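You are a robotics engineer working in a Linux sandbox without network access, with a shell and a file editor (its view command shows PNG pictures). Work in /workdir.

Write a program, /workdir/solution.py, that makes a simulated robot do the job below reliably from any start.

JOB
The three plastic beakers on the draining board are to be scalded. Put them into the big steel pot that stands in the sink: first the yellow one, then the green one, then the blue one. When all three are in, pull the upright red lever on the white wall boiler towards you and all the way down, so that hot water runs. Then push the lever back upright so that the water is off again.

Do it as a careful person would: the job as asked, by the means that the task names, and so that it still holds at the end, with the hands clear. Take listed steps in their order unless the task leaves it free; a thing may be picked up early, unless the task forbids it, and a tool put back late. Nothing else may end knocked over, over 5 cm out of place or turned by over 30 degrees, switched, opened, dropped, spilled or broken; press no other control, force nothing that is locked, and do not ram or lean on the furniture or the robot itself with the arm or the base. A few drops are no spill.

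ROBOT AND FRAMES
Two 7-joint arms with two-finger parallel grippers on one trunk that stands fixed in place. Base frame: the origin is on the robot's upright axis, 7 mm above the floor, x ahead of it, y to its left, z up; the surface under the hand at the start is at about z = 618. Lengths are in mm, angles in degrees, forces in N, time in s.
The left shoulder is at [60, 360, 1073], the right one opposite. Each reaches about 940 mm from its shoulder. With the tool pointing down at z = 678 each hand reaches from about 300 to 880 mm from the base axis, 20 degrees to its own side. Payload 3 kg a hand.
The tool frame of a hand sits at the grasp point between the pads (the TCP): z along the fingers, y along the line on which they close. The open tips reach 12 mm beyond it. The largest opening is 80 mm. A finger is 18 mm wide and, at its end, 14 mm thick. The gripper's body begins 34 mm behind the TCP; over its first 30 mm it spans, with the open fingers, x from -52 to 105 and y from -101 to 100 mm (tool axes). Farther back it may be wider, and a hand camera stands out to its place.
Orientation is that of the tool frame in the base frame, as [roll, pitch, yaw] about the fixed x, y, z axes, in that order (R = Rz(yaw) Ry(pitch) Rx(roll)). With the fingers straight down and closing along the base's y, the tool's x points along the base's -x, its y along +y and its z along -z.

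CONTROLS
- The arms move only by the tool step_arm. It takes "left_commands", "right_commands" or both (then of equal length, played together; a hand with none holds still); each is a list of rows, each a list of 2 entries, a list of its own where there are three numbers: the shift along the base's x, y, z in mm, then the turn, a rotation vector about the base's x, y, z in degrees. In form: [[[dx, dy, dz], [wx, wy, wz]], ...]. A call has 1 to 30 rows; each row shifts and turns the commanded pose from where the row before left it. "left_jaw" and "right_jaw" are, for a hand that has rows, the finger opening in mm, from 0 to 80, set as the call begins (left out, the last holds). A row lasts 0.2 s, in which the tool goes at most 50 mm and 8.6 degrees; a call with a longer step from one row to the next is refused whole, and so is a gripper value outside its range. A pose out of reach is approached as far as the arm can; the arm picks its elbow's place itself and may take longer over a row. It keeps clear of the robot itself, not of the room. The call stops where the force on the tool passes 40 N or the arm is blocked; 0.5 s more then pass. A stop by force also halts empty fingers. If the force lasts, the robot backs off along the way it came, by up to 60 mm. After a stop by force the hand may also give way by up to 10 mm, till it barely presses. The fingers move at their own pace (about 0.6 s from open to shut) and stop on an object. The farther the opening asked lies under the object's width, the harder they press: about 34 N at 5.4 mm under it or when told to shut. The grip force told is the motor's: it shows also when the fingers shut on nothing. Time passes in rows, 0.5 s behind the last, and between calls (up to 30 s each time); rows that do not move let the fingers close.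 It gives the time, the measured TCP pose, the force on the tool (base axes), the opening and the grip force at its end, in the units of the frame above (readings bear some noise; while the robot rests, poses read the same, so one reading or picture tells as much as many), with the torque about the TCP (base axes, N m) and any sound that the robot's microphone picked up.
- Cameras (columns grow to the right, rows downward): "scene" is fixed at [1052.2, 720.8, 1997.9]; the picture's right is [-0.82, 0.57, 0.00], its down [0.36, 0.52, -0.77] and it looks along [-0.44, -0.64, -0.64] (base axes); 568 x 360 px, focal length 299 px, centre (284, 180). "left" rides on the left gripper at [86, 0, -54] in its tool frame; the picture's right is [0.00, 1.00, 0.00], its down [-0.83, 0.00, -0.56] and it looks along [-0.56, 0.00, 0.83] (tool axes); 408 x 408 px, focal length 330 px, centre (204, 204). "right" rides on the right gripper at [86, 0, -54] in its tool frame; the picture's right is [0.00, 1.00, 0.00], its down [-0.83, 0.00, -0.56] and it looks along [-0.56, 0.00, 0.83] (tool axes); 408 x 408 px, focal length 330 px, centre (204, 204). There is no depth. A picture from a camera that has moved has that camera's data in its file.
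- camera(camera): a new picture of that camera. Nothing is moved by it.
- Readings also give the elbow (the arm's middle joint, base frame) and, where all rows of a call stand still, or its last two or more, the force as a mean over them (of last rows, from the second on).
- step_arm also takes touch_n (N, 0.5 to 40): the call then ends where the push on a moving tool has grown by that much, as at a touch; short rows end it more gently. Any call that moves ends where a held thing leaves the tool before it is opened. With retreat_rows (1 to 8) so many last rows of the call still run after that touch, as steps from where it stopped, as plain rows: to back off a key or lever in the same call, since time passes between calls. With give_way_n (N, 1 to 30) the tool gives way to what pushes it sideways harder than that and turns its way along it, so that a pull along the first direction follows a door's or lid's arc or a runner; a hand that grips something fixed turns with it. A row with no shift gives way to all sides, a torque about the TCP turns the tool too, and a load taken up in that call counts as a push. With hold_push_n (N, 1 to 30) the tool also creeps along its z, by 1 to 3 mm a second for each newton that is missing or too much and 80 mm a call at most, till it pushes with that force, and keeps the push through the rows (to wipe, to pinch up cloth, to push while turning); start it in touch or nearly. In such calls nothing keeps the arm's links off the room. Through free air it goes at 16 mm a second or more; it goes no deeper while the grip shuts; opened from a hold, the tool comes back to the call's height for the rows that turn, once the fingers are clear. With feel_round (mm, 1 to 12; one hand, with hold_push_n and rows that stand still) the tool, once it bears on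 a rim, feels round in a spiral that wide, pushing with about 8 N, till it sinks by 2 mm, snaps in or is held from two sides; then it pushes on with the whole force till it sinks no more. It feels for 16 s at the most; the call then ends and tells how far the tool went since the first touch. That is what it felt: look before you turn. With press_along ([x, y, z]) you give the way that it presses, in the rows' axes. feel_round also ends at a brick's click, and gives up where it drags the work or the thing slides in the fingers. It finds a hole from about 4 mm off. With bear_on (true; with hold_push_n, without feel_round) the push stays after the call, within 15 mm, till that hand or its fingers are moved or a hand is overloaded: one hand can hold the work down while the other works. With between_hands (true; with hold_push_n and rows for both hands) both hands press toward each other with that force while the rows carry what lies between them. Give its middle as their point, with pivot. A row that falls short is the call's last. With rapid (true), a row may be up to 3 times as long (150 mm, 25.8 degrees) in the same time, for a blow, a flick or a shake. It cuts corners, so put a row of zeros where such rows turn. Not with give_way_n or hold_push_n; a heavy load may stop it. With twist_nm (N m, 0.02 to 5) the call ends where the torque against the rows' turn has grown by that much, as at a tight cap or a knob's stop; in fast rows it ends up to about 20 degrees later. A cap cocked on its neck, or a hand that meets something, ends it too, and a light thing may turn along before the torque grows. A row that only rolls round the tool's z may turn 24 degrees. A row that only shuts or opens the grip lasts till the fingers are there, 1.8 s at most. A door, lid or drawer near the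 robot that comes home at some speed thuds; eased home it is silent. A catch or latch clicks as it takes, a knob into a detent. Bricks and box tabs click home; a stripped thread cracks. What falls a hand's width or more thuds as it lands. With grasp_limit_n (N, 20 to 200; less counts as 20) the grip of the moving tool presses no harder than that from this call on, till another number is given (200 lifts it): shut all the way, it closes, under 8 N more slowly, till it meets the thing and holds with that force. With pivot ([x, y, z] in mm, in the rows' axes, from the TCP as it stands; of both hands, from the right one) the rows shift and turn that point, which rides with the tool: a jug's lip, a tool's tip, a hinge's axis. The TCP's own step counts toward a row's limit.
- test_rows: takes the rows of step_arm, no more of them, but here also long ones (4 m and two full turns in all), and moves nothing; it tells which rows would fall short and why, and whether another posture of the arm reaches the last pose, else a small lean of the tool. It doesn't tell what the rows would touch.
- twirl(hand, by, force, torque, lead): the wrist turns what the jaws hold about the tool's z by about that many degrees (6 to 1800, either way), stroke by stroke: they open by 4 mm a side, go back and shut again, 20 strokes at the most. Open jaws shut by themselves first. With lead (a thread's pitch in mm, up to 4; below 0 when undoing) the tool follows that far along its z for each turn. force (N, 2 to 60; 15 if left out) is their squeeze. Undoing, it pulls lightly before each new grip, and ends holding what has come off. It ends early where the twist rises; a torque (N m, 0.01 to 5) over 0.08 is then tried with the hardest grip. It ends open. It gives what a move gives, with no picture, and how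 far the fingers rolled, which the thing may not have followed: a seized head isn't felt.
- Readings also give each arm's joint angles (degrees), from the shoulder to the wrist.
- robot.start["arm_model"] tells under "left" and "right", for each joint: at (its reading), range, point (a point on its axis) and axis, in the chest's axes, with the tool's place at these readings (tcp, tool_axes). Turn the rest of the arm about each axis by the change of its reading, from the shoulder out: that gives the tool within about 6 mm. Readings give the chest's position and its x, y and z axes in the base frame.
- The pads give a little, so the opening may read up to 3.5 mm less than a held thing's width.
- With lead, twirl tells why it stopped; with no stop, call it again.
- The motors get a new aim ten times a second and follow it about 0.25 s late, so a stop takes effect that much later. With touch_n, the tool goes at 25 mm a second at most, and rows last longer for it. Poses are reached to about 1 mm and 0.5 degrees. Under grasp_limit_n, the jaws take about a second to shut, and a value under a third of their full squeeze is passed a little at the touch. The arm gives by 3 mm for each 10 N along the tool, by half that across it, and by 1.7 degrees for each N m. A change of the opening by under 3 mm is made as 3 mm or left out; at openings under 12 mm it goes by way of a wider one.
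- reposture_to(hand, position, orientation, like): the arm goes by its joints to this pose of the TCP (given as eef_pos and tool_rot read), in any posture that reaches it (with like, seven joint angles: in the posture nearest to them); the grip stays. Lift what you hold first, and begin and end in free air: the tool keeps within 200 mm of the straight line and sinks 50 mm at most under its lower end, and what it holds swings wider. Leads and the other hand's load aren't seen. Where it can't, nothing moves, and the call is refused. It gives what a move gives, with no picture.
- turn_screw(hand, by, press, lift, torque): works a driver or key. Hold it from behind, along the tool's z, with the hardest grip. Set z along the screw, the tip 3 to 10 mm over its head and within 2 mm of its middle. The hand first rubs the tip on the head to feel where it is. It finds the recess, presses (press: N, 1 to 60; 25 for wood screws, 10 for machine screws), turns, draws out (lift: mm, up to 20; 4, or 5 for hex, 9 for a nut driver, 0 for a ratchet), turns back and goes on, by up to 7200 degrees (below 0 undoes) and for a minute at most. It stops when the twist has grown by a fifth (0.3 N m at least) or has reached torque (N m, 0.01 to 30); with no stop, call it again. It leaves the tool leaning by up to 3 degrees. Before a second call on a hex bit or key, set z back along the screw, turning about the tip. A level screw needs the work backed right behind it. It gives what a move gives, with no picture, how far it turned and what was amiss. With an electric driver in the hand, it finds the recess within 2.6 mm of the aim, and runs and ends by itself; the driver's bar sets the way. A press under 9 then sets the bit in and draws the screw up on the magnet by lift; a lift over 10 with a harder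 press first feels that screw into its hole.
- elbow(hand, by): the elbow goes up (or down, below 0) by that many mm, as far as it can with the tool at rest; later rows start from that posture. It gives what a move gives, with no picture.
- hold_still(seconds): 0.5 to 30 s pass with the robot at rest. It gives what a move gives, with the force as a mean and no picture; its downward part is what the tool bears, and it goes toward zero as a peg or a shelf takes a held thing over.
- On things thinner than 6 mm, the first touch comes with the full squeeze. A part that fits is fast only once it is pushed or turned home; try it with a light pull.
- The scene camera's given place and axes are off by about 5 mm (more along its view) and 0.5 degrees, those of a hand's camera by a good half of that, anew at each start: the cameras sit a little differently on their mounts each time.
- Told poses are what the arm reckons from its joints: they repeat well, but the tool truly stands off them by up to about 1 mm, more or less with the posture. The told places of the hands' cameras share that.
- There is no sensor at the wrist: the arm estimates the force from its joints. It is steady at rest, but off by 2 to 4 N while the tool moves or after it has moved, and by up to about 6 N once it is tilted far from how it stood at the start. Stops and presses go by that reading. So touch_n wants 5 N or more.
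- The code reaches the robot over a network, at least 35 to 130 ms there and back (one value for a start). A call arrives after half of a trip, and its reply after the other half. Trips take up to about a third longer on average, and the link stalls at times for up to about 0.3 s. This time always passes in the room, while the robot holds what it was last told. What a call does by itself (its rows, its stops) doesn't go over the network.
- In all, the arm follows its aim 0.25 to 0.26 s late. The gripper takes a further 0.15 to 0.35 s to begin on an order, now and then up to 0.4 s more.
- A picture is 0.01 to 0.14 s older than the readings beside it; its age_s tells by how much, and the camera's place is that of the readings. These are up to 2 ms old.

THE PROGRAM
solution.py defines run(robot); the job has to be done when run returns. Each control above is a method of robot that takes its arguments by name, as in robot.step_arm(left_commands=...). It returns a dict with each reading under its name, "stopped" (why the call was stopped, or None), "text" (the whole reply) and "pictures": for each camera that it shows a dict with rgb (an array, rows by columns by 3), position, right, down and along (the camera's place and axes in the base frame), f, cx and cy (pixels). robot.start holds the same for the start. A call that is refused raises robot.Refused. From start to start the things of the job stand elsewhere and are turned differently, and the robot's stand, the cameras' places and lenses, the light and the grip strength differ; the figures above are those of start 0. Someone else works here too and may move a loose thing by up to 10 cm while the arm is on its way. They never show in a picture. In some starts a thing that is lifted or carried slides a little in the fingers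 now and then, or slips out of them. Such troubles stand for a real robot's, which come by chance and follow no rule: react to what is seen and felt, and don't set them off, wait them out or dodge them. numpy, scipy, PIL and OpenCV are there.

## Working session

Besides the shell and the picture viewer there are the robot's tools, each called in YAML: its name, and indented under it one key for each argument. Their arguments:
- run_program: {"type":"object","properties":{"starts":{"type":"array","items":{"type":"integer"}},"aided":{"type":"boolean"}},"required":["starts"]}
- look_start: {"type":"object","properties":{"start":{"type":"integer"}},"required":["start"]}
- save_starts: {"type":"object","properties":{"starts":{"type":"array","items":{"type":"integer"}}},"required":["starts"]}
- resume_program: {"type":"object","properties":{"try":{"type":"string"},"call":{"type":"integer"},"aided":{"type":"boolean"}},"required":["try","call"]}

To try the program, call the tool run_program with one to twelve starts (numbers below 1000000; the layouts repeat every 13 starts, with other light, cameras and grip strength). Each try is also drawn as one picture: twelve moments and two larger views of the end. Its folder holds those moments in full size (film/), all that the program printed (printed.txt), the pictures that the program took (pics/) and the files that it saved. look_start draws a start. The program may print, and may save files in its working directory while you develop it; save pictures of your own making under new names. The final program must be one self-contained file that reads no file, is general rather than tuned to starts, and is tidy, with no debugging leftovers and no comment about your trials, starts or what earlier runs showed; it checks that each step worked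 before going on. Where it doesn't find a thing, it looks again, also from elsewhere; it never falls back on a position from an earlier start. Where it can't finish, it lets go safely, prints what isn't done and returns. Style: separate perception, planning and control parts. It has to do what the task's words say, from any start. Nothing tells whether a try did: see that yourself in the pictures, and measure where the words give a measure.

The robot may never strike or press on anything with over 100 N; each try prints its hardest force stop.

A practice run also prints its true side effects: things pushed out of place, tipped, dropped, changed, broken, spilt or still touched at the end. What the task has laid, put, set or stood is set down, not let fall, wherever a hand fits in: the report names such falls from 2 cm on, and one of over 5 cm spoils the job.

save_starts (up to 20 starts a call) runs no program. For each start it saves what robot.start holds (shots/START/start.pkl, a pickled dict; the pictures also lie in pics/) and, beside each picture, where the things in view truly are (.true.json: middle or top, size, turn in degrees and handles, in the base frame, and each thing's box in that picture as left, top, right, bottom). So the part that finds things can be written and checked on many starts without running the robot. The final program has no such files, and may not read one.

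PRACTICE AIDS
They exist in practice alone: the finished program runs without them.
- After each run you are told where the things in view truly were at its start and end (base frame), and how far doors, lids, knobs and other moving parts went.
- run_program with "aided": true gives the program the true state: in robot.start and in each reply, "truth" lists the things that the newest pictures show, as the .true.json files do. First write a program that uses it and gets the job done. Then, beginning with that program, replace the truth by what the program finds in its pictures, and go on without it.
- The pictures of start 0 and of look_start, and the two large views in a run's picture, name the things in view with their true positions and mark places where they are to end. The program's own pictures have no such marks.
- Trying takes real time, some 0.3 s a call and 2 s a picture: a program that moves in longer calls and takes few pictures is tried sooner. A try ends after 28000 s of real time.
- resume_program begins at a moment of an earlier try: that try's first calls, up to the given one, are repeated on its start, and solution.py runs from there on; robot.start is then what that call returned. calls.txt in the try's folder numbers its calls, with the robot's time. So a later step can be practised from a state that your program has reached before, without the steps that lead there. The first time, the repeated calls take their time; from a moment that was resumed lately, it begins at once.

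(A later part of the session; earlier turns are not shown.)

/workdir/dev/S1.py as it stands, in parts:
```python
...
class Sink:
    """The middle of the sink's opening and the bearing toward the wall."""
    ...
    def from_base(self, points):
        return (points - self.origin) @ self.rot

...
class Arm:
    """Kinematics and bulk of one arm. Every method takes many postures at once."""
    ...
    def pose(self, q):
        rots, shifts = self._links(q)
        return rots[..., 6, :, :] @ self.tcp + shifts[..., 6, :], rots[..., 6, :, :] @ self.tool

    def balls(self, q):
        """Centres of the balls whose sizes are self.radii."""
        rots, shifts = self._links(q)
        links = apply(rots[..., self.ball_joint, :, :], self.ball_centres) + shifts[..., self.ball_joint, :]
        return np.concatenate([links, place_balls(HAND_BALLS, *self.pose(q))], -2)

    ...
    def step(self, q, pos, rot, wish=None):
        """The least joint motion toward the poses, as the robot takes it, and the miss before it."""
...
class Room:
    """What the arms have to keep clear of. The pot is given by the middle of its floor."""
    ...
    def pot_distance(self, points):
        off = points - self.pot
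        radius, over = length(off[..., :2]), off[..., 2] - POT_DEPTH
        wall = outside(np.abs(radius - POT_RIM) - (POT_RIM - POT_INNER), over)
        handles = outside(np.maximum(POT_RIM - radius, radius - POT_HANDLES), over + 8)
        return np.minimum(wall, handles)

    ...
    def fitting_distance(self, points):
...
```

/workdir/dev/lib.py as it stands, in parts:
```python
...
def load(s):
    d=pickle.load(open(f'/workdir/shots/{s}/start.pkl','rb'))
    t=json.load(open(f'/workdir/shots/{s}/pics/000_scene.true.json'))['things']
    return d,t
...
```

```bash
cd /workdir && cat src/40_plan.py
```

```text
# ======================================================================================
# Planning: grips, places and paths
# ======================================================================================
# A beaker is pinched by its wall, one finger inside and one outside. A "hold" is the
# beaker's pose in the tool frame.

GRIP_DEPTH = 11.0               # of the grasp point below the rim
PICK_OPENING, RELEASE_OPENING = 36.0, 15.0
APPROACH, LIFT = 60.0, 55.0
FINGERS_DOWN = tool_rot(0, 0)


def pinch_hold(side, pitch):
    """The holds with the beaker to one side of the fingers and the hand pitched against its axis."""
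    side, pitch = np.broadcast_arrays(np.asarray(side, float), pitch)
    height = BEAKER_HEIGHT - GRIP_DEPTH * np.cos(np.radians(pitch))
    wall = BEAKER_RIM - 3 - GRIP_DEPTH * np.tan(np.radians(BEAKER_WALL_SLOPE))
    to_tool = np.swapaxes(turn(side[..., None] * [-BEAKER_WALL_SLOPE, 0, 0]) @ tool_rot(0, pitch), -1, -2)
    return Beaker(-apply(to_tool, side[..., None] * [0, wall, 0] + height[..., None] * UP), to_tool @ UP)


def swing_onto(first, second):
    """The smallest turns that take the first directions to the second."""
    axis = np.cross(first, second)
    return turn(unit(axis) * np.degrees(np.arctan2(length(axis), (first * second).sum(-1)))[..., None])


def holding_poses(hold, beaker, yaws):
    """Tool poses that have the beaker in this hold, turned by the yaws about its axis."""
    rot = swing_onto(UP, beaker.axis) @ turn(yaws[:, None] * UP) @ swing_onto(hold.axis @ FINGERS_DOWN.T, UP)
    rot = rot @ FINGERS_DOWN
    return beaker.foot - apply(rot, hold.foot), rot


def tightness(gap, scale):
    """A cost that is 1 at no gap, fades with the gap and grows steadily with an overlap."""
    return np.exp(-np.maximum(gap, 0) / scale) - np.minimum(gap, 0) / scale


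def posture_cost(arm, q, shortfall):
    return tightness(arm.spare_travel(q) - 5, 5) + np.where(shortfall > 0, 20 + shortfall, 0)


@dataclass
class Stance:
    """A tool pose with the posture that reaches it."""
    pos: np.ndarray
    rot: np.ndarray
    q: np.ndarray
    cost: float = 0.0


def stance_at(arm, pos, rot):
    return Stance(pos, rot, arm.solve(pos[None], rot[None])[0][0])


def cheapest(pos, rot, q, costs, usable):
    if not usable.any():
        return None
    best = np.where(usable, costs, np.inf).argmin()
    return Stance(pos[best], rot[best], q[best], costs[best])


def approach_offset(rot, beaker):
    """From a grip to where the fingers stand ready before the beaker's mouth."""
    return APPROACH * unit(beaker.axis - rot[..., 2])


def plan_grip(arm, room, hold, beaker, like):
    """How to take up or set down a beaker in this hold, in a posture like the given one; or None."""
    pos, rot = holding_poses(hold, beaker, np.arange(0, 360, 10.0))
    q, shortfall = arm.solve(pos, rot)
    fingers = finger_balls(PICK_OPENING)
    gap, finger_gap = room.arm_clearance(arm, q), room.clearance(place_balls(fingers, pos, rot), fingers[:, 3])
    for offset in (approach_offset(rot, beaker), LIFT * UP):
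        q_off, short = arm.solve(pos + offset, rot)
        gap, shortfall = np.minimum(gap, room.arm_clearance(arm, q_off)), shortfall + short
    costs = (4 * tightness(gap, 10) + 4 * tightness(finger_gap, 5) + 2 * posture_cost(arm, q, shortfall)
             + 0.1 * length(q - like))
    return cheapest(pos, rot, q, costs, (shortfall == 0) & (gap > 6) & (finger_gap > 2))


def plan_relay(arms, rooms, beaker, worker, next_hold):
    """Stand a beaker beside the sink, where the worker can take it as needed.

    Returns the hand, its hold and the place, or None.
    """
    sink = rooms[worker].sink
    spots = [Beaker(sink.to_base([x, SINK_HALF + y, 0])) for x, y in ((-235, 80), (-240, 135), (-165, 70), (-100, 70))]
    spots = [spot for spot in spots if rooms[worker].beaker_distance(spot.mouth) > BEAKER_RIM + 20
             and plan_grip(arms[worker], rooms[worker], next_hold, spot, arms[worker].rest)]
    best, best_cost = None, np.inf
    for pitch, hand, side in itertools.product((0, 15, -15, 30, -30, -45, -60), HANDS, (-1, 1)):
        hold, cost = pinch_hold(side, pitch), abs(pitch) / 30
        pick = cost < best_cost and plan_grip(arms[hand], rooms[hand], hold, beaker, arms[hand].rest)
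        for rank, spot in enumerate(spots if pick else []):
            put = plan_grip(arms[hand], rooms[hand], hold, spot, pick.q)
            if put and cost + pick.cost + put.cost + 0.3 * rank < best_cost:
                best, best_cost = (hand, hold, spot), cost + pick.cost + put.cost + 0.3 * rank
    return best


# ---- a scrap of paper that has caught on a beaker

SCRAP_OPENING, SCRAP_GRIP_HEIGHT = 76.0, 15.0
# Away from the beaker and up: along the wall, inward over the rim's bead, back, and down again.
SCRAP_WAY_OUT = np.array([(0, 80), (-16, 120), (-20, 140)], float)
SCRAP_WAY_BACK = np.array([(24, 140), (24, 20), (15, 2)], float)


def plan_scrap_grip(arm, room, beaker, heading):
    """A pinch across the scrap, near enough to the beaker for the paper not to droop; or None."""
    offsets, tilts = combinations(np.arange(94, 125, 3.0), np.arange(-15, 21, 5.0))
    away = level(heading)
    pos, rot = beaker.foot + offsets[:, None] * away + SCRAP_GRIP_HEIGHT * UP, tool_rot(heading, tilts, 180)
    q, shortfall = arm.solve(pos, rot)
    gap = room.arm_clearance(arm, q)
    shortfall += arm.solve(pos + SCRAP_WAY_BACK[0] @ [away, UP], rot)[1]
    costs = 4 * tightness(gap, 3) + posture_cost(arm, q, shortfall) + offsets / 10 + np.abs(tilts) / 10
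    return cheapest(pos, rot, q, costs, (shortfall == 0) & (gap > 3))


# ---- places in the pot, which is only a little wider than the hand

class SetDowns:
    """Ways to stand a beaker in the pot, with their costs.

    A row holds the foot's x and y from the pot's middle, the hand's yaw, the beaker's lean about
    x and y, the gap left under it, and the side and pitch of the pinch unless a hold is given.
    """
    STEPS = np.array([6, 6, 10, 2.5, 2.5, 3, 0, 4])

    def __init__(self, arm, room, rows, hold=None):
        self.rows = rows
        self.pot = room.pot
        lean, gap_below = np.c_[rows[:, 3:5], np.zeros(len(rows))], np.maximum(rows[:, 5], 0)
        holds = pinch_hold(rows[:, 6], rows[:, 7])
        if hold is not None:
            holds.foot[:], holds.axis[:] = hold.foot, hold.axis
        self.feet = room.pot + np.c_[rows[:, :2], np.zeros(len(rows))]
        raised = gap_below + BEAKER_FOOT * np.sin(np.radians(length(lean)))
        self.pos, self.rot = holding_poses(holds, Beaker(self.feet + raised[:, None] * UP, turn(lean) @ UP), rows[:, 2])

        tool = np.r_[HAND_BALLS[HAND_BALLS[:, 2] > -70], finger_balls(RELEASE_OPENING)]
        balls = np.concatenate([np.broadcast_to(tool, (len(rows), *tool.shape)), beaker_balls(holds)], 1)
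        self.centres, self.radii = place_balls(balls, self.pos, self.rot), balls[0, :, 3]

        gap = (room.pot_distance(place_balls(HAND_BALLS, self.pos, self.rot)) - HAND_BALLS[:, 3]).min(1)
        fits = gap > 0
        self.q, shortfall = np.tile(arm.rest, (len(rows), 1)), np.full(len(rows), 1000.0)
        if fits.any():
            self.q[fits], shortfall[fits] = arm.solve(self.pos[fits], self.rot[fits])
            gap[fits] = np.minimum(gap[fits], room.arm_clearance(arm, self.q[fits]))
        neighbours = np.minimum((room.beaker_distance(self.centres) - self.radii).min(1),
                                room.beaker_distance(self.feet + BEAKER_HEIGHT * UP) - BEAKER_RIM)
        self.gap = gap
        self.costs = (8 * tightness(gap, 3) + 4 * tightness(neighbours, 3) + posture_cost(arm, self.q, shortfall)
                      + 4 * tightness(POT_INNER - BEAKER_RIM - length(rows[:, :2]), 3)
                      + 0.03 * length(lean) + (length(lean) / 11) ** 4 + gap_below / 8 + (gap_below / 20) ** 4
                      + 0.1 * (rows[:, 7] / 20) ** 2 + (rows[:, 7] / 28) ** 8)

    def crowding(self, feet):
        """The cost of each set-down (columns) beside a beaker already standing at each foot (rows)."""
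        off = self.centres[None] - feet[:, None, None]
        gaps = (outside(length(off[..., :2]) - BEAKER_RIM, off[..., 2] - BEAKER_HEIGHT) - self.radii).min(-1)
        return 4 * tightness(np.minimum(gaps, length(self.feet[None] - feet[:, None]) - 2 * BEAKER_RIM), 3)


def explore_set_downs(arm, room, hold=None):
    """The best way found to each patch of the pot's floor."""
    rng = np.random.default_rng(0)
    rows = rng.uniform(-1, 1, (12000, 8)) * [70, 70, 180, 0, 0, 0, 1, 28]
    rows[:, 6] = np.sign(rows[:, 6])
    costs = SetDowns(arm, room, rows, hold).costs
    for generation in range(14):
        order = np.argsort(costs)
        keep = order[np.unique(np.round(rows[order, :2] / 9) @ [1, 100], return_index=True)[1]]
        keep = keep[np.argsort(costs[keep])[:220]]
        rows, costs = rows[keep], costs[keep]
        if generation < 13:
            parents = rows[(len(rows) * rng.random(1100) ** 1.5).astype(int)]
            changes = rng.normal(size=parents.shape) * (rng.random(parents.shape) < 0.6)
            children = parents + changes * SetDowns.STEPS
            children[:, :2] += np.radians((children - parents)[:, [4, 3]]) * [-BEAKER_HEIGHT, BEAKER_HEIGHT]
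            rows, costs = np.r_[rows, children], np.r_[costs, SetDowns(arm, room, children, hold).costs]
    return SetDowns(arm, room, rows, hold)


def sequence_costs(arm, room, plans, hold=None):
    """The costs of plans that each list one set-down for every beaker still to go in."""
    steps = [SetDowns(arm, room, plans[:, i], hold if i == 0 else None) for i in range(plans.shape[1])]
    return sum(step.costs for step in steps) + sum(
        np.diagonal(later.crowding(earlier.feet)) for earlier, later in itertools.combinations(steps, 2))


def polish_set_downs(arm, room, plan, hold=None, rounds=8):
    """A plan near the given one that suits the room and the hold best, and its cost."""
    def score(rows):
        return -sequence_costs(arm, room, rows.reshape(len(rows), *plan.shape), hold)

    row, merit = climb(score, plan.ravel(), np.tile(SetDowns.STEPS / 5, len(plan)), rounds, 120)
    return row.reshape(plan.shape), -merit


def plan_set_downs(arm, room, count, hold=None):
    """Set-downs for one to three beakers that leave room for each other, and their cost."""
    later = explore_set_downs(arm, room) if count > 1 or hold is None else None
    first = later if hold is None else explore_set_downs(arm, room, hold)
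    total = first.costs
    if count > 1:
        after_first = later.crowding(first.feet) + later.costs
        total = total[:, None] + after_first
    if count > 2:
        total = total[:, :, None] + after_first[:, None, :] + later.crowding(later.feet)
    chosen = np.unravel_index(total.argmin(), total.shape)
    plan = np.array([first.rows[chosen[0]]] + [later.rows[i] for i in chosen[1:]])
    return polish_set_downs(arm, room, plan, hold)


def plan_hover(arm, room, row, hold):
    """A stance straight above a set-down, with the beaker clear of the pot's rim."""
    down = SetDowns(arm, room, row[None], hold)
    pos = down.pos[0] + (POT_DEPTH + np.arange(110, 19, -15.0))[:, None] * UP
    rot = np.tile(down.rot[0], (len(pos), 1, 1))
    q, shortfall = arm.solve(pos, rot)
    costs = 0.05 * np.arange(len(pos)) + 2 * tightness(room.arm_clearance(arm, q), 12) + posture_cost(arm, q, shortfall)
    return cheapest(pos, rot, q, costs, np.ones(len(pos), bool))


# ---- a pot at the edge of the arm's reach

ROOMY = 3.0                     # the cost up to which set-downs need no better place for the pot
PULL_DISTANCE, PULL_OPENING, PULL_RUN_UP, PULL_DIP = 38.0, 60.0, 12.0, 65.0


def plan_pot_pull(arm, room, direction):
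    """Where to dip the open fingers into the pot to draw it along by its wall; or None."""
    pulled = replace(room, pot=room.pot + PULL_DISTANCE * direction)
    if room.sink.inside_by(pulled.pot) < POT_RIM + 10:
        return None
    tilts, spins = combinations(np.arange(0, 41, 5.0), [0, 20, -20, 180, 160, -160])
    lean = turn(tilts[:, None] * level(bearing(arm.shoulder - room.pot) + 90))
    rot = lean @ tool_rot(bearing(-direction), 0, spins)
    fingers = finger_balls(PULL_OPENING)
    tips = place_balls(fingers[fingers[:, 2] > 0], np.zeros(3), rot)
    pos = room.pot + 60 * direction + (POT_DEPTH - 10 - tips[..., 2:].max(1)) * UP
    for _ in range(4):
        pos += (room.pot_distance(place_balls(fingers, pos, rot)) - fingers[:, 3]).min(1)[:, None] * direction
    q_end, short_end = arm.solve(pos + PULL_DISTANCE * direction, rot)
    pos = pos - PULL_RUN_UP * direction
    q, shortfall = arm.solve(pos, rot)
    shortfall += short_end + arm.solve(pos + PULL_DIP * UP, rot)[1]
    gap = np.minimum(room.arm_clearance(arm, q), pulled.arm_clearance(arm, q_end))
    costs = 4 * tightness(gap, 8) + posture_cost(arm, q, shortfall) + tilts / 30 + np.abs(np.sin(np.radians(spins)))
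    return cheapest(pos, rot, q, costs, (shortfall == 0) & (gap > 7))


# ---- the lever

LEVER_OPENING, LEVER_APPROACH = 50.0, 70.0


def lever_poses(lever, rot, angles):
    """Tool poses on the lever at these angles, as near the given orientations as the pads allow."""
    bar = lever.direction(angles)
    closing = np.broadcast_to(rot[..., 1], bar.shape)
    return lever.pivot + LEVER_GRIP * bar, swing_onto(closing, across(bar, closing)[0]) @ rot


def plan_lever_grip(arm, room, lever):
    """A pinch from both sides that can follow the lever all its way; or None."""
    swerves, tilts, spins = combinations([0, 8, -8, 16, -16], np.arange(57, 113, 5.0), [0, 180])
    pos, rot = lever_poses(lever, tool_rot(lever.heading + swerves, tilts, spins), np.full(len(tilts), lever.angle))
    others = [(pos - LEVER_APPROACH * rot[:, :, 2], rot)]
    others += [lever_poses(lever, rot, np.full(len(tilts), angle)) for angle in (-5, LEVER_TRAVEL + 5)]
    room = replace(room, mind_tap=False)
    costs, usable = np.abs(swerves) / 4 + np.abs(tilts - 75) / 40 + spins / 200, np.ones(len(rot), bool)
    for pose in others + [(pos, rot)]:
        q, shortfall = arm.solve(*pose)
        gap = room.arm_clearance(arm, q)
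        costs += posture_cost(arm, q, shortfall) + tightness(gap, 15) + 0.1 * tightness(np.abs(q[:, 5]), 0.2)
        usable &= (shortfall == 0) & (gap > 12)
    return cheapest(pos, rot, q, costs, usable)


# ---- looking, resting and getting there

def plan_views(arm, room, like, target, distances, slopes, headings):
    """Stances that aim the camera at the target, the best first. Earlier choices are preferred."""
    ranks = combinations(range(len(distances)), range(len(slopes)), range(len(headings))).sum(0)
    distance, slope, heading = combinations(distances, slopes, headings)
    rot = tool_rot(heading, 90 - slope - CAMERA_SLANT)
    pos = target - distance[:, None] * tool_rot(heading, 90 - slope)[:, :, 2] - rot @ CAMERA_IN_TOOL
    q, shortfall = arm.solve(pos, rot)
    gap = room.arm_clearance(arm, q, finger_balls(80))
    costs = 0.2 * ranks + posture_cost(arm, q, shortfall) + 2 * tightness(gap, 20) + 0.1 * length(q - like)
    return [Stance(pos[i], rot[i], q[i], costs[i]) for i in np.argsort(costs) if shortfall[i] == 0 and gap[i] > 30]


def plan_rest(arm, room):
    """A stance drawn back toward the arm's own shoulder, clear of the room and of the other arm."""
    outward = np.sign(arm.shoulder[1]) * np.arange(20, -41, -10.0)
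    pos, rot = arm.shoulder + 340 * level(outward) + 230 * UP, tool_rot(outward, 0)
    q = arm.solve(pos, rot)[0]
    costs = 10 * tightness(room.arm_clearance(arm, q), 30) + 0.1 * np.arange(len(q))
    return cheapest(pos, rot, q, costs, np.ones(len(q), bool))


def plan_path(arm, room, q, start_pos, goal, carried, floor=-np.inf):
    """Tool poses on a clear way to the goal, with the tool above the floor; or None.

    Each candidate is played through as the robot would follow it, elbow and all.
    """
    count = int(np.clip(max(length(goal.pos - start_pos) / 20, np.abs(goal.q - q).max() / 0.08), 6, 60))
    run = np.linspace(0, 1, count + 1)[:, None]
    curved, rots = arm.pose(q + run * (goal.q - q))
    curved += (1 - run) * (start_pos - curved[0]) + run * (goal.pos - curved[-1])
    straight = start_pos + run * (goal.pos - start_pos)
    rots[-1] = goal.rot
    bulge = np.minimum(1, 1.3 * np.sin(np.pi * run))
    detours = [up * UP - back * level(room.sink.heading) for up in (0, 50, 130, -90) for back in (0, 70, 160, -70)]
    paths = np.array([way + bulge * detour for way in (straight, curved) for detour in detours])

    postures, miss = [np.tile(q, (len(paths), 1))], np.zeros(len(paths))
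    for i in range(1, count + 1):
        now = postures[-1]
        for _ in range(3):
            change, left = arm.step(now, paths[:, i], rots[i])
            now = now + change
        postures.append(now)
        miss = np.maximum(miss, left)
    postures = np.stack(postures, 1)
    jerk = np.abs(np.diff(postures, axis=1)).max((1, 2))
    spare = arm.spare_travel(postures)
    gaps = room.arm_clearance(arm, postures.reshape(-1, 7), carried).reshape(len(paths), -1)
    wanted = np.minimum(30, np.minimum(gaps[:, :1] + 0.15 * length(paths - start_pos),
                                       np.maximum(gaps[:, -1:], 8) + 0.15 * length(paths - goal.pos)))
    lack = np.maximum(wanted - gaps, 0).max(1)
    usable = ((gaps.min(1) > min(6, gaps[0, 0] - 2)) & (miss < 2) & (jerk < 0.45)
              & (spare.min(1) > min(3, spare[0, 0] - 1)) & (paths[..., 2].min(1) > floor))
    if not usable.any():
        return None
    costs = length(np.diff(paths, axis=1)).sum(1) + 30 * lack + 300 * tightness(spare.min(1), 8)
    return paths[np.where(usable, costs, np.inf).argmin(), 1:], rots[1:]
```

```bash
cd /workdir && grep -v '^$' runs/029_start27/printed.txt | grep -v elbow | cut -c1-200; echo; for s in 23 2; do echo == $s; grep -v '^$' runs/029_start$s/printed.txt | grep -E 'lever|stop|down|pull' | cut -c1-200; done
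```

```text
first left [882.  344.4 629.7] Sink(origin=array([952.5, 312.8, 890.2]), heading=48.76060893922016) {'yellow': array([606.2, 325.1, 890.2]), 'green': array([498.5, 390.9, 890.2]), 'blue': array([228.6
   pot [885.7 343.3 628.5] 0.7 2.0
survey [885.7 343.3 628.5] Sink(origin=array([954.4, 313.3, 889. ]), heading=49.3358070234923)
found yellow [606.2 324.5 939.3] True
plan 4.8 [ -12.4   54.1 -155.1    6.7   -4.4    0.1    1.   -17.1]
pull 32 1.8 [  0.   0. -57.]
   pot [886.3 343.2 628.9] 0.68 1.0
   in pot {}
   pulled [-42.4 -24.7  -0. ] [ 4.1  0.5 -1.2]
   pot [851.  331.1 628.8] 0.72 1.0
   in pot {}
plan 1.1 [   0.7   58.9 -147.7    4.5   -0.7   -4.8    1.   -16.7]
   again [607.9 321.7 939.3] shift [ 1.7 -2.7  0. ]
   paper 123.01 0.12
   again [609.2 327.  939.3] shift [1.2 5.2 0. ]
   lifted left 5.7 [-1.6 -0.7 -1. ] [  5.9  12.8   1.3 106.3 -15.9  71.2 -66. ]
   hold [-0.9  2.1  1.7] [ 0.3 -1.2  0.2] 5.7
   pot [852.6 330.7 628.7] 0.65 0.66
   plan 1.0 [   1.1   59.  -151.1    3.9   -0.9   -6.4    1.   -14.8] gap [14.6] [   2.8   75.5   -0.2   52.1  -26.1   42.8 -130.8]
   stop: stopped in row 25 (left hand): the arm was blocked (forearm on somethi [869.6 360.  734.5] [-1.  -0.9 -0.4] 5.5
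   stop: stopped in row 4 (left hand): the arm was blocked (forearm on somethin [871.2 360.3 733.8] [ 0.2 -1.3 -0.7] 5.5
   down [ 3.6  4.2 13.6] [ 0.2 -1.3 -0.7] 5.5
   pot [850.8 330.9 628.9] 0.7 1.0
   in pot {'yellow': (array([ 2.6, 63.2, -0.3]), True)}
found green [499.  391.  939.3] True
plan 0.6 [  42.4  -13.1 -109.1   -0.    -1.4   -0.8   -1.   -14.3]
   again [500.9 389.1 939.3] shift [ 1.9 -1.9  0. ]
   paper -0.51 0.86
   again [501.3 390.4 939.3] shift [0.4 1.3 0. ]
   paper -1.53 0.79
   unhooked True 2.2
   again [502.4 392.3 939.3] shift [1.2 2.  0. ]
   again [499.1 391.6 939.3] shift [-3.3 -0.8  0. ]
   lifted left 5.2 [-1.1  1.1 -1. ] [  3.4 -12.6   0.1 136.8 -10.9  67.4 -20.9]
   hold [ 0.1 -1.8  1.4] [-0.2  1.1  0.1] 5.2
   pot [853.8 330.5 628.4] 0.66 0.73
   plan 0.6 [  41.2  -13.7 -107.5    0.1   -1.1   -1.5   -1.   -13.5] gap [15.9] [  4.3  75.8  -0.2  50.9 -17.7  44.8 -91.4]
   stop: stopped in row 19 (left hand): the arm was blocked (forearm on somethi [864.9 328.1 755.7] [-0.1 -0.3  0.5] 5.2
   stop: stopped in row 5 (left hand): the arm was blocked; the commanded pose  [868.3 331.9 750. ] [-1.1 -0.9  0.4] 5.2
   stop: stopped in row 4 (left hand): the arm was blocked (forearm on somethin [869.2 333.6 747. ] [ 0.7 -0.5  1.3] 5.2
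   stop: stopped in row 4 (left hand): the arm was blocked (forearm on somethin [871.2 333.9 746.5] [-0.2 -1.   1.7] 5.2
   down [ 7.8  7.5 27.5] [-0.2 -1.   1.7] 5.2
TROUBLE the green beaker didn't come down to its place
   hold [0.8 0.2 1. ] [-0.6 -0.2 -0.2] 5.2
   stop: stopped in row 8 (left hand): the force on the tool changed by as much [483.2 363.6 979. ] [-2.   1.2  0.7] 5.2
   down [-0.  -0.9 -1.6] [-2.   1.2  0.7] 5.2
   pot [851.1 330.4 628.6] 0.68 1.0
   in pot {'yellow': (array([ 3.3, 63.2, -0.1]), True)}
found green [498.8 390.5 939.3] True
plan 0.5 [  42.4  -13.3 -105.7   -0.2   -2.1   -1.1   -1.   -13.9]
   again [500.2 390.2 939.3] shift [ 1.4 -0.4  0. ]
   lifted left 5.4 [-0.6  0.4  0.2] [  2.7 -12.7   0.9 137.  -10.9  66.6 -21.1]
   hold [ 1.  -1.9  0.9] [-0.6  1.2 -0. ] 5.4
   pot [853.6 331.1 628. ] 0.71 0.7
   plan 0.5 [  42.4  -13.5 -105.2    0.    -1.3   -0.9   -1.   -13.1] gap [15.4] [  4.3  76.3  -0.2  49.9 -16.8  45.4 -89.9]
   stop: stopped in row 22 (left hand): the arm was blocked; the commanded pose [865.4 328.6 749. ] [-0.3 -1.5  0.9] 5.2
   stop: stopped in row 3 (left hand): the arm was blocked; the commanded pose  [866.3 329.1 747.3] [ 0.3 -0.5  0.1] 5.2
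   down [ 2.6  3.1 29.4] [ 0.3 -0.5  0.1] 5.2
TROUBLE the green beaker didn't come down to its place
   hold [1.4 1.3 0.6] [-0.9 -0.8 -0.3] 5.2
   stop: stopped in row 7 (left hand): the force on the tool changed by as much [484.3 363.2 978.9] [-1.4 -0.1 -0.4] 5.2
   down [ 0.1  0.1 -0.7] [-1.4 -0.1 -0.4] 5.2
   pot [850.9 330.5 628.2] 0.69 1.0
   in pot {'yellow': (array([ 2.4, 63.4,  0.3]), True)}
found green [499.4 389.6 939.3] True
plan 0.5 [  42.4  -12.5 -104.1    0.1   -1.8   -6.9   -1.   -12.5]
   again [500.1 389.9 939.3] shift [0.7 0.3 0. ]
   lifted left 5.7 [-1.   1.  -2.1] [  4.6 -13.7  -1.  138.1 -10.9  65.2 -20.9]
   hold [ 0.2 -3.   1.6] [-0.3  1.8  0.1] 5.7
   pot [853.6 331.2 627.7] 0.73 0.65
   plan 0.5 [  43.1  -13.2 -103.     0.6   -1.5   -6.    -1.   -11.6] gap [15.2] [  4.4  76.1  -0.2  50.3 -16.5  45.  -87.8]
   stop: stopped in row 20 (left hand): the arm was blocked (forearm on somethi [864.9 326.5 750.3] [-0.3 -0.4  0.2] 5.7
   stop: stopped in row 4 (left hand): the arm was blocked; the commanded pose  [866.  328.3 747.5] [-0.5 -0.1  0.4] 5.7
   stop: stopped in row 4 (left hand): the arm was blocked (forearm on somethin [867.8 329.4 744.7] [-0.6 -0.6  1.3] 5.7
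   stop: stopped in row 5 (left hand): the arm was blocked; the commanded pose  [868.8 331.3 741.4] [-0.8  0.4  0.8] 5.7
   stop: stopped in row 5 (left hand): the arm was blocked (forearm on somethin [871.1 331.4 741.8] [-1.8 -0.6  0.7] 5.7
   down [ 7.4  7.2 23.5] [-1.8 -0.6  0.7] 5.7
   pot [849.8 330.3 627.9] 0.71 1.0
   in pot {'yellow': (array([ 2.5, 62.4,  0.6]), True), 'green': (array([52.7, -5.9,  0.6]), True)}
found blue [230.6 736.9 939.3] True
plan 0.2 [ -45.2   -8.8 -124.4   -1.6   -0.9   -4.7    1.    -0.8]
   again [232.1 737.6 939.3] shift [1.5 0.6 0. ]
   paper 216.79 0.22
   again [229.2 737.5 939.3] shift [-2.9 -0.1  0. ]
   lifted left 5.4 [-0.3 -0.9 -1.2] [-68.  -19.1  -3.6 144.5   4.   56.1 -13.8]
   hold [1.3 1.1 1.8] [-0.8 -0.6  0. ] 5.4
   pot [854.3 330.1 628.1] 0.83 0.4
   plan 0.3 [ -43.8  -11.5 -126.9   -2.5   -2.2   -5.9    1.     0.3] gap [12.9] [   4.2   75.3   -0.    47.9   -0.4   58.7 -122.5]
   down [ 0.3  0.2 -2.7] [0.6 0.5 1.6] 5.4
   pot [850.2 330.3 628.3] 0.69 1.0
   in pot {'yellow': (array([ 3.1, 62.9,  0.2]), True), 'green': (array([53.9, -5.2,  0.2]), True), 'blue': (array([-44.6, -13.4,   0.2]), True)}
   pot [850.2 330.6 628.6] 0.7 1.0
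   in pot {'yellow': (array([ 2.8, 63. , -0. ]), True), 'green': (array([54.1, -5.1, -0. ]), True), 'blue': (array([-45.2, -13.2,  -0. ]), True)}
   no view left [ 818.1  380.2 1487. ]
lever Lever(pivot=array([ 819.6,  379.5, 1456.7]), heading=49.3358070234923, angle=0.5110944588415065)
   lever 54.0 50.41 [ 7.  -3.8  9.6] 17.8 [49.4]
   lever 67.5 61.15 [11.  -4.7 18. ] 17.8 [60.0]
   lever 6.0 10.39 [-8.  -9.2  1.7] 18.0 [9.0]
   lever -6.0 1.43 [-15.1 -12.   -0.5] 18.0 [-0.0]
   no view left [ 819.6  379.5 1486.7]
lever Lever(pivot=array([ 819.6,  379.3, 1457.2]), heading=49.3358070234923, angle=0.018560118855902863)

== 23
pull 0 0.32 [  0.   0. -57.]
   pulled [-49.7  -2.4  -0.2] [ 1.9  0.5 -0.4]
   down [ 0.8  0.1 -1. ] [-3.   0.3  4.9] 2.7
   stop: stopped in row 8 (right hand): the force on the tool changed by as muc [ 839.9 -346.7  718.7] [-3.6 -2.2  1.9] 4.9
   down [ 0.6  0.1 -1.4] [-3.6 -2.2  1.9] 4.9
   stop: stopped in row 9 (left hand): the force on the tool changed by as much [680.7 -59.4 978.2] [-0.2  0.9  2.8] 5.3
   down [ 0.9  0.1 -0.8] [-0.2  0.9  2.8] 5.3
   down [-0.1  0.1 -4.7] [-1.2 -0.5  2.2] 3.4
lever Lever(pivot=array([ 878.7, -255.5, 1455.4]), heading=4.717849826621052, angle=-0.5615341989838837)
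   lever 54.0 49.56 [11.9  4.3  9. ] 17.9 [48.8]
   lever 69.0 61.13 [15.8  5.2 17.3] 17.9 [60.0]
   lever 6.0 9.93 [-13.3   1.8  -2.3] 17.9 [11.3]
   stop: stopped in row 1 (right hand): the force on the tool passed its limit  [ 880.8 -254.9 1511.5] [-13.    0.5  -0.1] 17.9
   lever -7.5 -2.17 [-13.    0.5  -0.1] 17.9 [-0.0]
lever Lever(pivot=array([ 879.3, -255.6, 1455.3]), heading=4.717849826621052, angle=0.49366649737130364)
== 2
   stop: stopped in row 8 (right hand): the force on the tool changed by as muc [ 898.5 -286.1  722.9] [2.4 1.1 1. ] 3.6
   down [ 0.5  0.2 -0.9] [2.4 1.1 1. ] 3.6
   stop: stopped in row 8 (right hand): the force on the tool changed by as muc [ 871.6 -263.4  720. ] [ 3.8 -0.6 -1.8] 4.3
   down [-0.3  0.3 -2.6] [ 3.8 -0.6 -1.8] 4.3
   stop: stopped in row 7 (left hand): the force on the tool changed by as much [619.2 -68.1 982.3] [-0.5  0.2  0.2] 3.1
   down [-0.6  0.3  0.2] [-0.5  0.2  0.2] 3.1
   stop: stopped in row 7 (right hand): the force on the tool changed by as muc [ 844.3 -290.4  728. ] [ 2.  -1.  -2.3] 5.2
   down [0.7 0.2 0.6] [ 2.  -1.  -2.3] 5.2
lever Lever(pivot=array([ 857.4, -209.6, 1460. ]), heading=6.078258424251606, angle=1.1760952101116025)
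   lever 54.0 49.03 [ 9.7 -0.5 10.1] 17.9 [48.8]
   lever 67.5 60.72 [10.2 -0.1 13.3] 17.9 [60.0]
   lever 6.0 10.09 [-12.7  -2.8   2.1] 17.9 [11.0]
   stop: stopped in row 1 (right hand): the force on the tool passed its limit  [ 859.  -209.5 1516. ] [-4.  -1.7  3.7] 17.9
   lever -6.0 -1.65 [-4.  -1.7  3.7] 17.9 [-0.0]
lever Lever(pivot=array([ 857.3, -209.6, 1460.2]), heading=6.078258424251606, angle=0.6383801779283852)
```

```bash
cd /workdir && ls runs/029_start27 runs/029_start27/film | head -80; grep -n -i "forearm" -r runs/029_start27/calls.txt | head; sed -n 1,5p runs/029_start27/calls.txt | cut -c1-300; cat dev/lib.py; cat dev/fake.py
```

```text
runs/029_start27:
calls.txt
film
film.png
pics
printed.txt
solution.py
v01.pkl
v02.pkl
v03.pkl
v04.pkl
v05.pkl
v06.pkl
v07.pkl
v08.pkl
v09.pkl
v10.pkl
v11.pkl
v12.pkl
v13.pkl
v14.pkl
v15.pkl
v16.pkl
v17.pkl
v18.pkl
v19.pkl
v20.pkl
v21.pkl
v22.pkl
v23.pkl
v24.pkl
v25.pkl
v26.pkl
v27.pkl
v28.pkl
v29.pkl
v30.pkl
v31.pkl
v32.pkl
v33.pkl
v34.pkl
v35.pkl
v36.pkl

runs/029_start27/film:
00_0s.png
01_32s.png
02_50s.png
03_77s.png
04_97s.png
05_134s.png
06_160s.png
07_203s.png
08_240s.png
09_304s.png
10_357s.png
11_439s.png
1 9.1 s step_arm
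2 10.2 s reposture_to
3 12.3 s step_arm
4 13.4 s reposture_to
5 17.2 s step_arm
import json,pickle,numpy as np,cv2
from PIL import Image
def load(s):
    d=pickle.load(open(f'/workdir/shots/{s}/start.pkl','rb'))
    t=json.load(open(f'/workdir/shots/{s}/pics/000_scene.true.json'))['things']
    return d,t
REF={'stock pot':(0,0,0),'boiler tap':(-19.6,80.5,828.6),'wiper paper roll':(41.7,658.8,363),'pot sink mixer spout':(250.3,29,519.7)}
def frame(t):
    A=[];B=[]
    for x in t:
        if x['name'] in REF: A.append(REF[x['name']]);B.append(x.get('pivot',x.get('centre',x.get('top'))))
    b=[x['centre'] for x in t if x['name']=='beaker']
    if len(b)>=2 and abs(np.linalg.norm(np.subtract(b[0],b[1]))-126.5)<3:
        A+=[(-199.6,203.3,310.7),(-220,328,310.8)];B+=b[:2]
    A=np.array(A,float);B=np.array(B,float);a=A-A.mean(0);b=B-B.mean(0)
    yaw=np.arctan2((a[:,0]*b[:,1]-a[:,1]*b[:,0]).sum(),(a[:,:2]*b[:,:2]).sum())
    c,s=np.cos(yaw),np.sin(yaw);R=np.array([[c,-s,0],[s,c,0],[0,0,1]])
    return B.mean(0)-R@A.mean(0),R,yaw
def proj(p,P):
    P=np.atleast_2d(P)-np.array(p['position'])
    z=P@np.array(p['along'])
    return np.stack([p['cx']+p['f']*(P@np.array(p['right']))/z,p['cy']+p['f']*(P@np.array(p['down']))/z],-1)
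def ray(p,u,v):
    d=np.array(p['along'])+(u-p['cx'])/p['f']*np.array(p['right'])+(v-p['cy'])/p['f']*np.array(p['down'])
    return d/np.linalg.norm(d)
def onz(p,u,v,z):
    d=ray(p,u,v);o=np.array(p['position']);return o+d*(z-o[2])/d[2]
def tri(obs):
    A=np.zeros((3,3));b=np.zeros(3)
    for o,d in obs:
        M=np.eye(3)-np.outer(d,d);A+=M;b+=M@o
    return np.linalg.solve(A,b)
def loadpic(path):
    p=json.load(open(path[:-4]+'.json'));p={k:(np.array(v) if isinstance(v,list) else v) for k,v in p.items()}
    p['rgb']=np.array(Image.open(path).convert('RGB'));return p
def ortho(p,o,ex,ey,xr,yr,res=1.0):
    xs=np.arange(xr[0],xr[1],res);ys=np.arange(yr[0],yr[1],res)
    X,Y=np.meshgrid(xs,ys);P=o+X[...,None]*ex+Y[...,None]*ey
    uv=proj(p,P.reshape(-1,3)).reshape(*X.shape,2).astype(np.float32)-0.5
    return cv2.remap(p['rgb'],uv[...,0],uv[...,1],cv2.INTER_CUBIC)
def grid(p,o,ex,ey,xr,yr,res,step,gain=1):
    im=ortho(p,np.array(o,float),np.array(ex,float),np.array(ey,float),xr,yr,res)
    im=np.ascontiguousarray((255*np.clip(im/255.,0,1)**(1/gain)).astype(np.uint8));ov=im.copy()
    for k in range(int(np.ceil(xr[0]/step))*step,xr[1],step):
        x=int((k-xr[0])/res);cv2.line(ov,(x,0),(x,9999),(0,255,0) if k else (255,0,0),1)
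    for k in range(int(np.ceil(yr[0]/step))*step,yr[1],step):
        y=int((k-yr[0])/res);cv2.line(ov,(0,y),(9999,y),(0,255,0) if k else (255,0,0),1)
    im=cv2.addWeighted(im,.65,ov,.35,0)
    for k in range(int(np.ceil(xr[0]/step))*step,xr[1],step): cv2.putText(im,str(k),(int((k-xr[0])/res)-8,10),0,.35,(255,0,255))
    for k in range(int(np.ceil(yr[0]/step))*step,yr[1],step): cv2.putText(im,str(k),(0,int((k-yr[0])/res)+4),0,.35,(255,0,255))
    return im
STANDS=[11,51,14,8,15,24,3,16,5,9,4,0,6,84,12,1,10,23,2,82,26,27]
def true_room(S,s):
    d,t=load(s);o,R,yaw=frame(t)
    sink=S.Sink(o+R@[18.5,-66.5,260.4],np.degrees(yaw))
    bs=[x for x in t if x['name']=='beaker']
    room=S.Room(sink,o+R@[-2,4.5,0],{c:S.Beaker(np.array([*b['centre'][:2],sink.origin[2]])) for c,b in zip(S.ORDER,bs)})
    return d,room
"""Kinematic dry run of the job with perfect perception."""
import sys,io,contextlib,time;sys.path.insert(0,'/workdir/dev')
from lib import *;import S1 as S;from S1 import *
import copy
W={}
class FV:
    def __init__(s,p,tool=None,*a): s.tool=tool
    def __getattr__(s,n): return lambda *a,**k:None
S.View=FV;S.find_mount_error=lambda v:np.zeros(3);S.keep=lambda *a:None;S.hide_beakers=lambda *a:None
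S.find_pot_and_sink=lambda v:(W['room'].pot.copy(),W['room'].sink);S.face_the_wall=lambda v,s:s
S.find_beaker=lambda v,c,s,anywhere=False:copy.deepcopy(W['room'].beakers.get(c))
S.pot_candidates=lambda *a:[0];S.fit_pot=lambda *a:(W['room'].pot.copy(),1,1);S.fit_sink=lambda v,s,h:(s,1)
S.fit_held_beaker=lambda v,c,e:e;S.fit_lever=lambda v,g,s:g
S.fit_scrap=lambda v,b,s:(s.heading+1,float(length(s.from_base(b.foot)[:2]-[-238,394])<6))
class R:
    class Refused(Exception):pass
    def __init__(s,d):
        s.start=d;s.arms={h:Arm(d,h) for h in HANDS};s.q={h:a.rest.copy() for h,a in s.arms.items()};s.w={h:80 for h in HANDS};s.held={};s.t=0
        s.aim={h:s.arms[h].pose(s.q[h]) for h in HANDS}
    def read(s):
        r=dict(stopped=None,t=s.t)
        for h in HANDS:
            p,m=s.arms[h].pose(s.q[h]);r.update({h+'_eef_pos':p,h+'_tool_rot':Rotation.from_matrix(m).as_euler('xyz',degrees=True),h+'_joint angles':np.degrees(s.q[h]),h+'_gripper_width':s.w[h],h+'_contact_force':np.zeros(3)})
        return r
    def camera(s,camera):return dict(pictures={camera:None})
    def reposture_to(s,hand,position,orientation,like):s.q[hand]=np.radians(like);s.t+=1.5;return s.read()
    def step_arm(s,**k):
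        h='left' if 'left_commands' in k else 'right';a=s.arms[h];room=W['room'];p,m=s.aim[h]
        assert 1<=len(k[h+'_commands'])<=30
        if h+'_jaw' in k:
            j=k[h+'_jaw'];s.w[h]=j
            if j==0:
                s.w[h]=18 if p[2]>1400 else 4
                for c,b in list(room.beakers.items()):
                    if length(b.mouth-p)<45:s.held[h]=(c,Beaker((b.foot-p)@m,b.axis@m));del room.beakers[c]
            elif h in s.held:
                c,b=s.held.pop(h);f=p+m@b.foot;f[2]=room.pot[2] if f[2]<800 else room.sink.origin[2];room.beakers[c]=Beaker(f)
        p0=p
        for d,w in k[h+'_commands']:
            assert length(np.array(d))<=50 and length(np.array(w))<=8.6,(d,w)
            p=p+d;m=turn(w)@m;q=s.q[h][None]
            for _ in range(4):c,miss=a.step(q,p,m);q=np.clip(q+c,a.low,a.high)
            if miss[0]>3:print('MISS',h,miss,np.degrees(q))
            s.q[h]=q[0];s.t+=0.2
        if k.get('touch_n',0)>20:room.pot=room.pot+unit(p-p0)*38
        s.aim[h]=p,m;s.t+=0.8
        return s.read()
def dry(s,change=None):
    d,room=true_room(S,s)
    if change:change(room)
    W['room']=room;r=R(d);o=io.StringIO();t0=time.time()
    with contextlib.redirect_stdout(o):S.run(r)
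    L=[l.strip() for l in o.getvalue().split('\n') if l.strip()]
    keep=[l[:90] if not l.startswith('relay') else 'relay '+l.split()[1]+l[l.index('axis=')+11:] for l in L if l.startswith(('TROUBLE','Not','no ','MISS','pull ','relay'))]
    open('/tmp/dry.log','w').write('\n'.join(L))
    print(s,f'{r.t:.0f}s cpu {time.time()-t0:.0f}',[l.split()[1] for l in L if l.startswith('plan') and 'gap' in l],keep[:7],flush=True)
if __name__=='__main__':
    for s in map(int,sys.argv[1:]):dry(s)
```

```bash
cd /workdir && cat > dev/b1.py <<'E'
import sys;sys.path.insert(0,'/workdir/dev')
from lib import *;import S1 as S;from S1 import *
def rep(s,sink,pot,qplan,pos):
    d,t=load(s);arm=Arm(d,'left');room=Room(sink,np.array(pot))
    q=np.radians(qplan)[None];rot=arm.pose(q[0])[1]
    for _ in range(8): q=q+arm.step(q,np.array(pos),rot)[0]
    B=arm.balls(q[0]);n=len(arm.ball_centres)
    print(s,np.degrees(q[0]))
    for b,r in list(zip(B,arm.radii))[2:n]:
        print('   ',sink.from_base(b),r,'fit',round(float(room.fitting_distance(b)-r)),'pot',round(float(room.pot_distance(b)-r)))
s27=Sink(np.array([954.4, 313.3, 889. ]),49.3358)
s82=Sink(np.array([985.7, 202.1, 905. ]),43.3727)
rep(27,s27,[851,331,628.8],[2.8,75.5,-0.2,52.1,-26.1,42.8,-130.8],[869.6,360,734.5])
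rep(27,s27,[851,331,628.8],[4.3,75.8,-0.2,50.9,-17.7,44.8,-91.4],[864.9,328.1,755.7])
rep(82,s82,[894,218,644.5],[10.3,74.9,-0.2,46.3,-13.6,52.3,-176.8],[864.7,244.3,768.2])
rep(82,s82,[894,218,644.5],[11.5,83.5,-0.2,37.,-32.7,39.3,66.3],[907.3,225.3,833.2])
E
python dev/b1.py
```

```text
27 [   2.4   73.6   -0.    53.5  -26.    43.2 -131.3]
    [-406.7  530.2  250.9] 62.0 fit 191 pot 445
    [-388.6  418.4  194. ] 58.0 fit 136 pot 340
    [-302.2  486.5  194. ] 58.0 fit 124 pot 339
    [-280.5  370.2  218.2] 58.0 fit 149 pot 288
    [-250.8  332.6  182. ] 57.0 fit 118 pot 233
    [-193.2  310.3  161.1] 52.0 fit 109 pot 198
    [-127.5  299.5  151.5] 36.0 fit 116 pot 194
    [-99.1 278.  130.9] 33.0 fit 98 pot 172
    [-76.7 253.9 107.9] 33.0 fit 75 pot 144
    [-59.4 232.   86.8] 38.0 fit 50 pot 115
    [-50.9 202.4  58.1] 51.0 fit 23 pot 74
    [-85.7 188.5  44.1] 51.0 fit 24 pot 61
    [-124.8  172.8   28.3] 50.0 fit 31 pot 45
27 [  4.1  70.3   0.1  55.4 -17.7  45.7 -91.7]
    [-414.5  529.6  263.8] 62.0 fit 206 pot 456
    [-397.9  414.7  212.7] 58.0 fit 157 pot 355
    [-309.5  480.2  212.6] 58.0 fit 143 pot 351
    [-291.6  363.8  239.2] 58.0 fit 169 pot 307
    [-262.6  324.6  204.1] 57.0 fit 138 pot 254
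    [-205.6  303.6  180.6] 52.0 fit 129 pot 217
    [-140.3  295.5  166.6] 36.0 fit 131 pot 209
    [-112.3  273.6  145.6] 33.0 fit 113 pot 187
    [-90.4 248.8 123. ] 33.0 fit 90 pot 158
    [-73.5 226.  102.5] 38.0 fit 67 pot 130
    [-65.5 194.4  75.9] 51.0 fit 43 pot 92
    [-100.4  177.4   66.1] 51.0 fit 46 pot 83
    [-139.6  158.4   55. ] 50.0 fit 56 pot 72
82 [  10.1   73.7   -0.1   46.5  -13.5   53.3 -177.2]
    [-429.1  567.8  234.6] 62.0 fit 185 pot 478
    [-414.3  455.5  177.6] 58.0 fit 132 pot 372
    [-325.9  521.   177.8] 58.0 fit 108 pot 371
    [-309.9  407.   214.3] 58.0 fit 144 pot 319
    [-279.   365.4  184.2] 57.0 fit 116 pot 265
    [-220.9  344.2  163.7] 52.0 fit 112 pot 224
    [-155.1  337.1  151.2] 36.0 fit 115 pot 213
    [-126.   314.2  133.2] 33.0 fit 100 pot 187
    [-102.9  287.9  113.7] 33.0 fit 81 pot 160
    [-84.8 263.6  96.1] 38.0 fit 58 pot 133
    [-75.3 229.5  73.4] 51.0 fit 25 pot 91
    [-109.3  210.2   65.2] 51.0 fit 25 pot 81
    [-147.6  188.4   56. ] 50.0 fit 33 pot 73
82 [ 10.9  68.9   0.9  51.2 -33.8  39.8  66.3]
    [-435.2  571.1  253.2] 62.0 fit 204 pot 494
    [-420.7  454.6  205.5] 58.0 fit 159 pot 391
    [-331.1  518.3  203.9] 58.0 fit 134 pot 387
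    [-316.8  404.4  241.4] 58.0 fit 171 pot 342
    [-287.1  361.9  211.3] 57.0 fit 142 pot 288
    [-230.3  331.9  200.1] 52.0 fit 147 pot 254
    [-165.8  312.9  201. ] 36.0 fit 165 pot 253
    [-137.5  287.1  185.6] 33.0 fit 153 pot 232
    [-115.2  259.5  166.9] 33.0 fit 134 pot 208
    [-97.9 234.7 149.4] 38.0 fit 112 pot 180
    [-89.  203.  123.2] 51.0 fit 81 pot 138
    [-122.8  192.6  104.5] 51.0 fit 68 pot 120
    [-160.8  181.    83.4] 50.0 fit 58 pot 101
```

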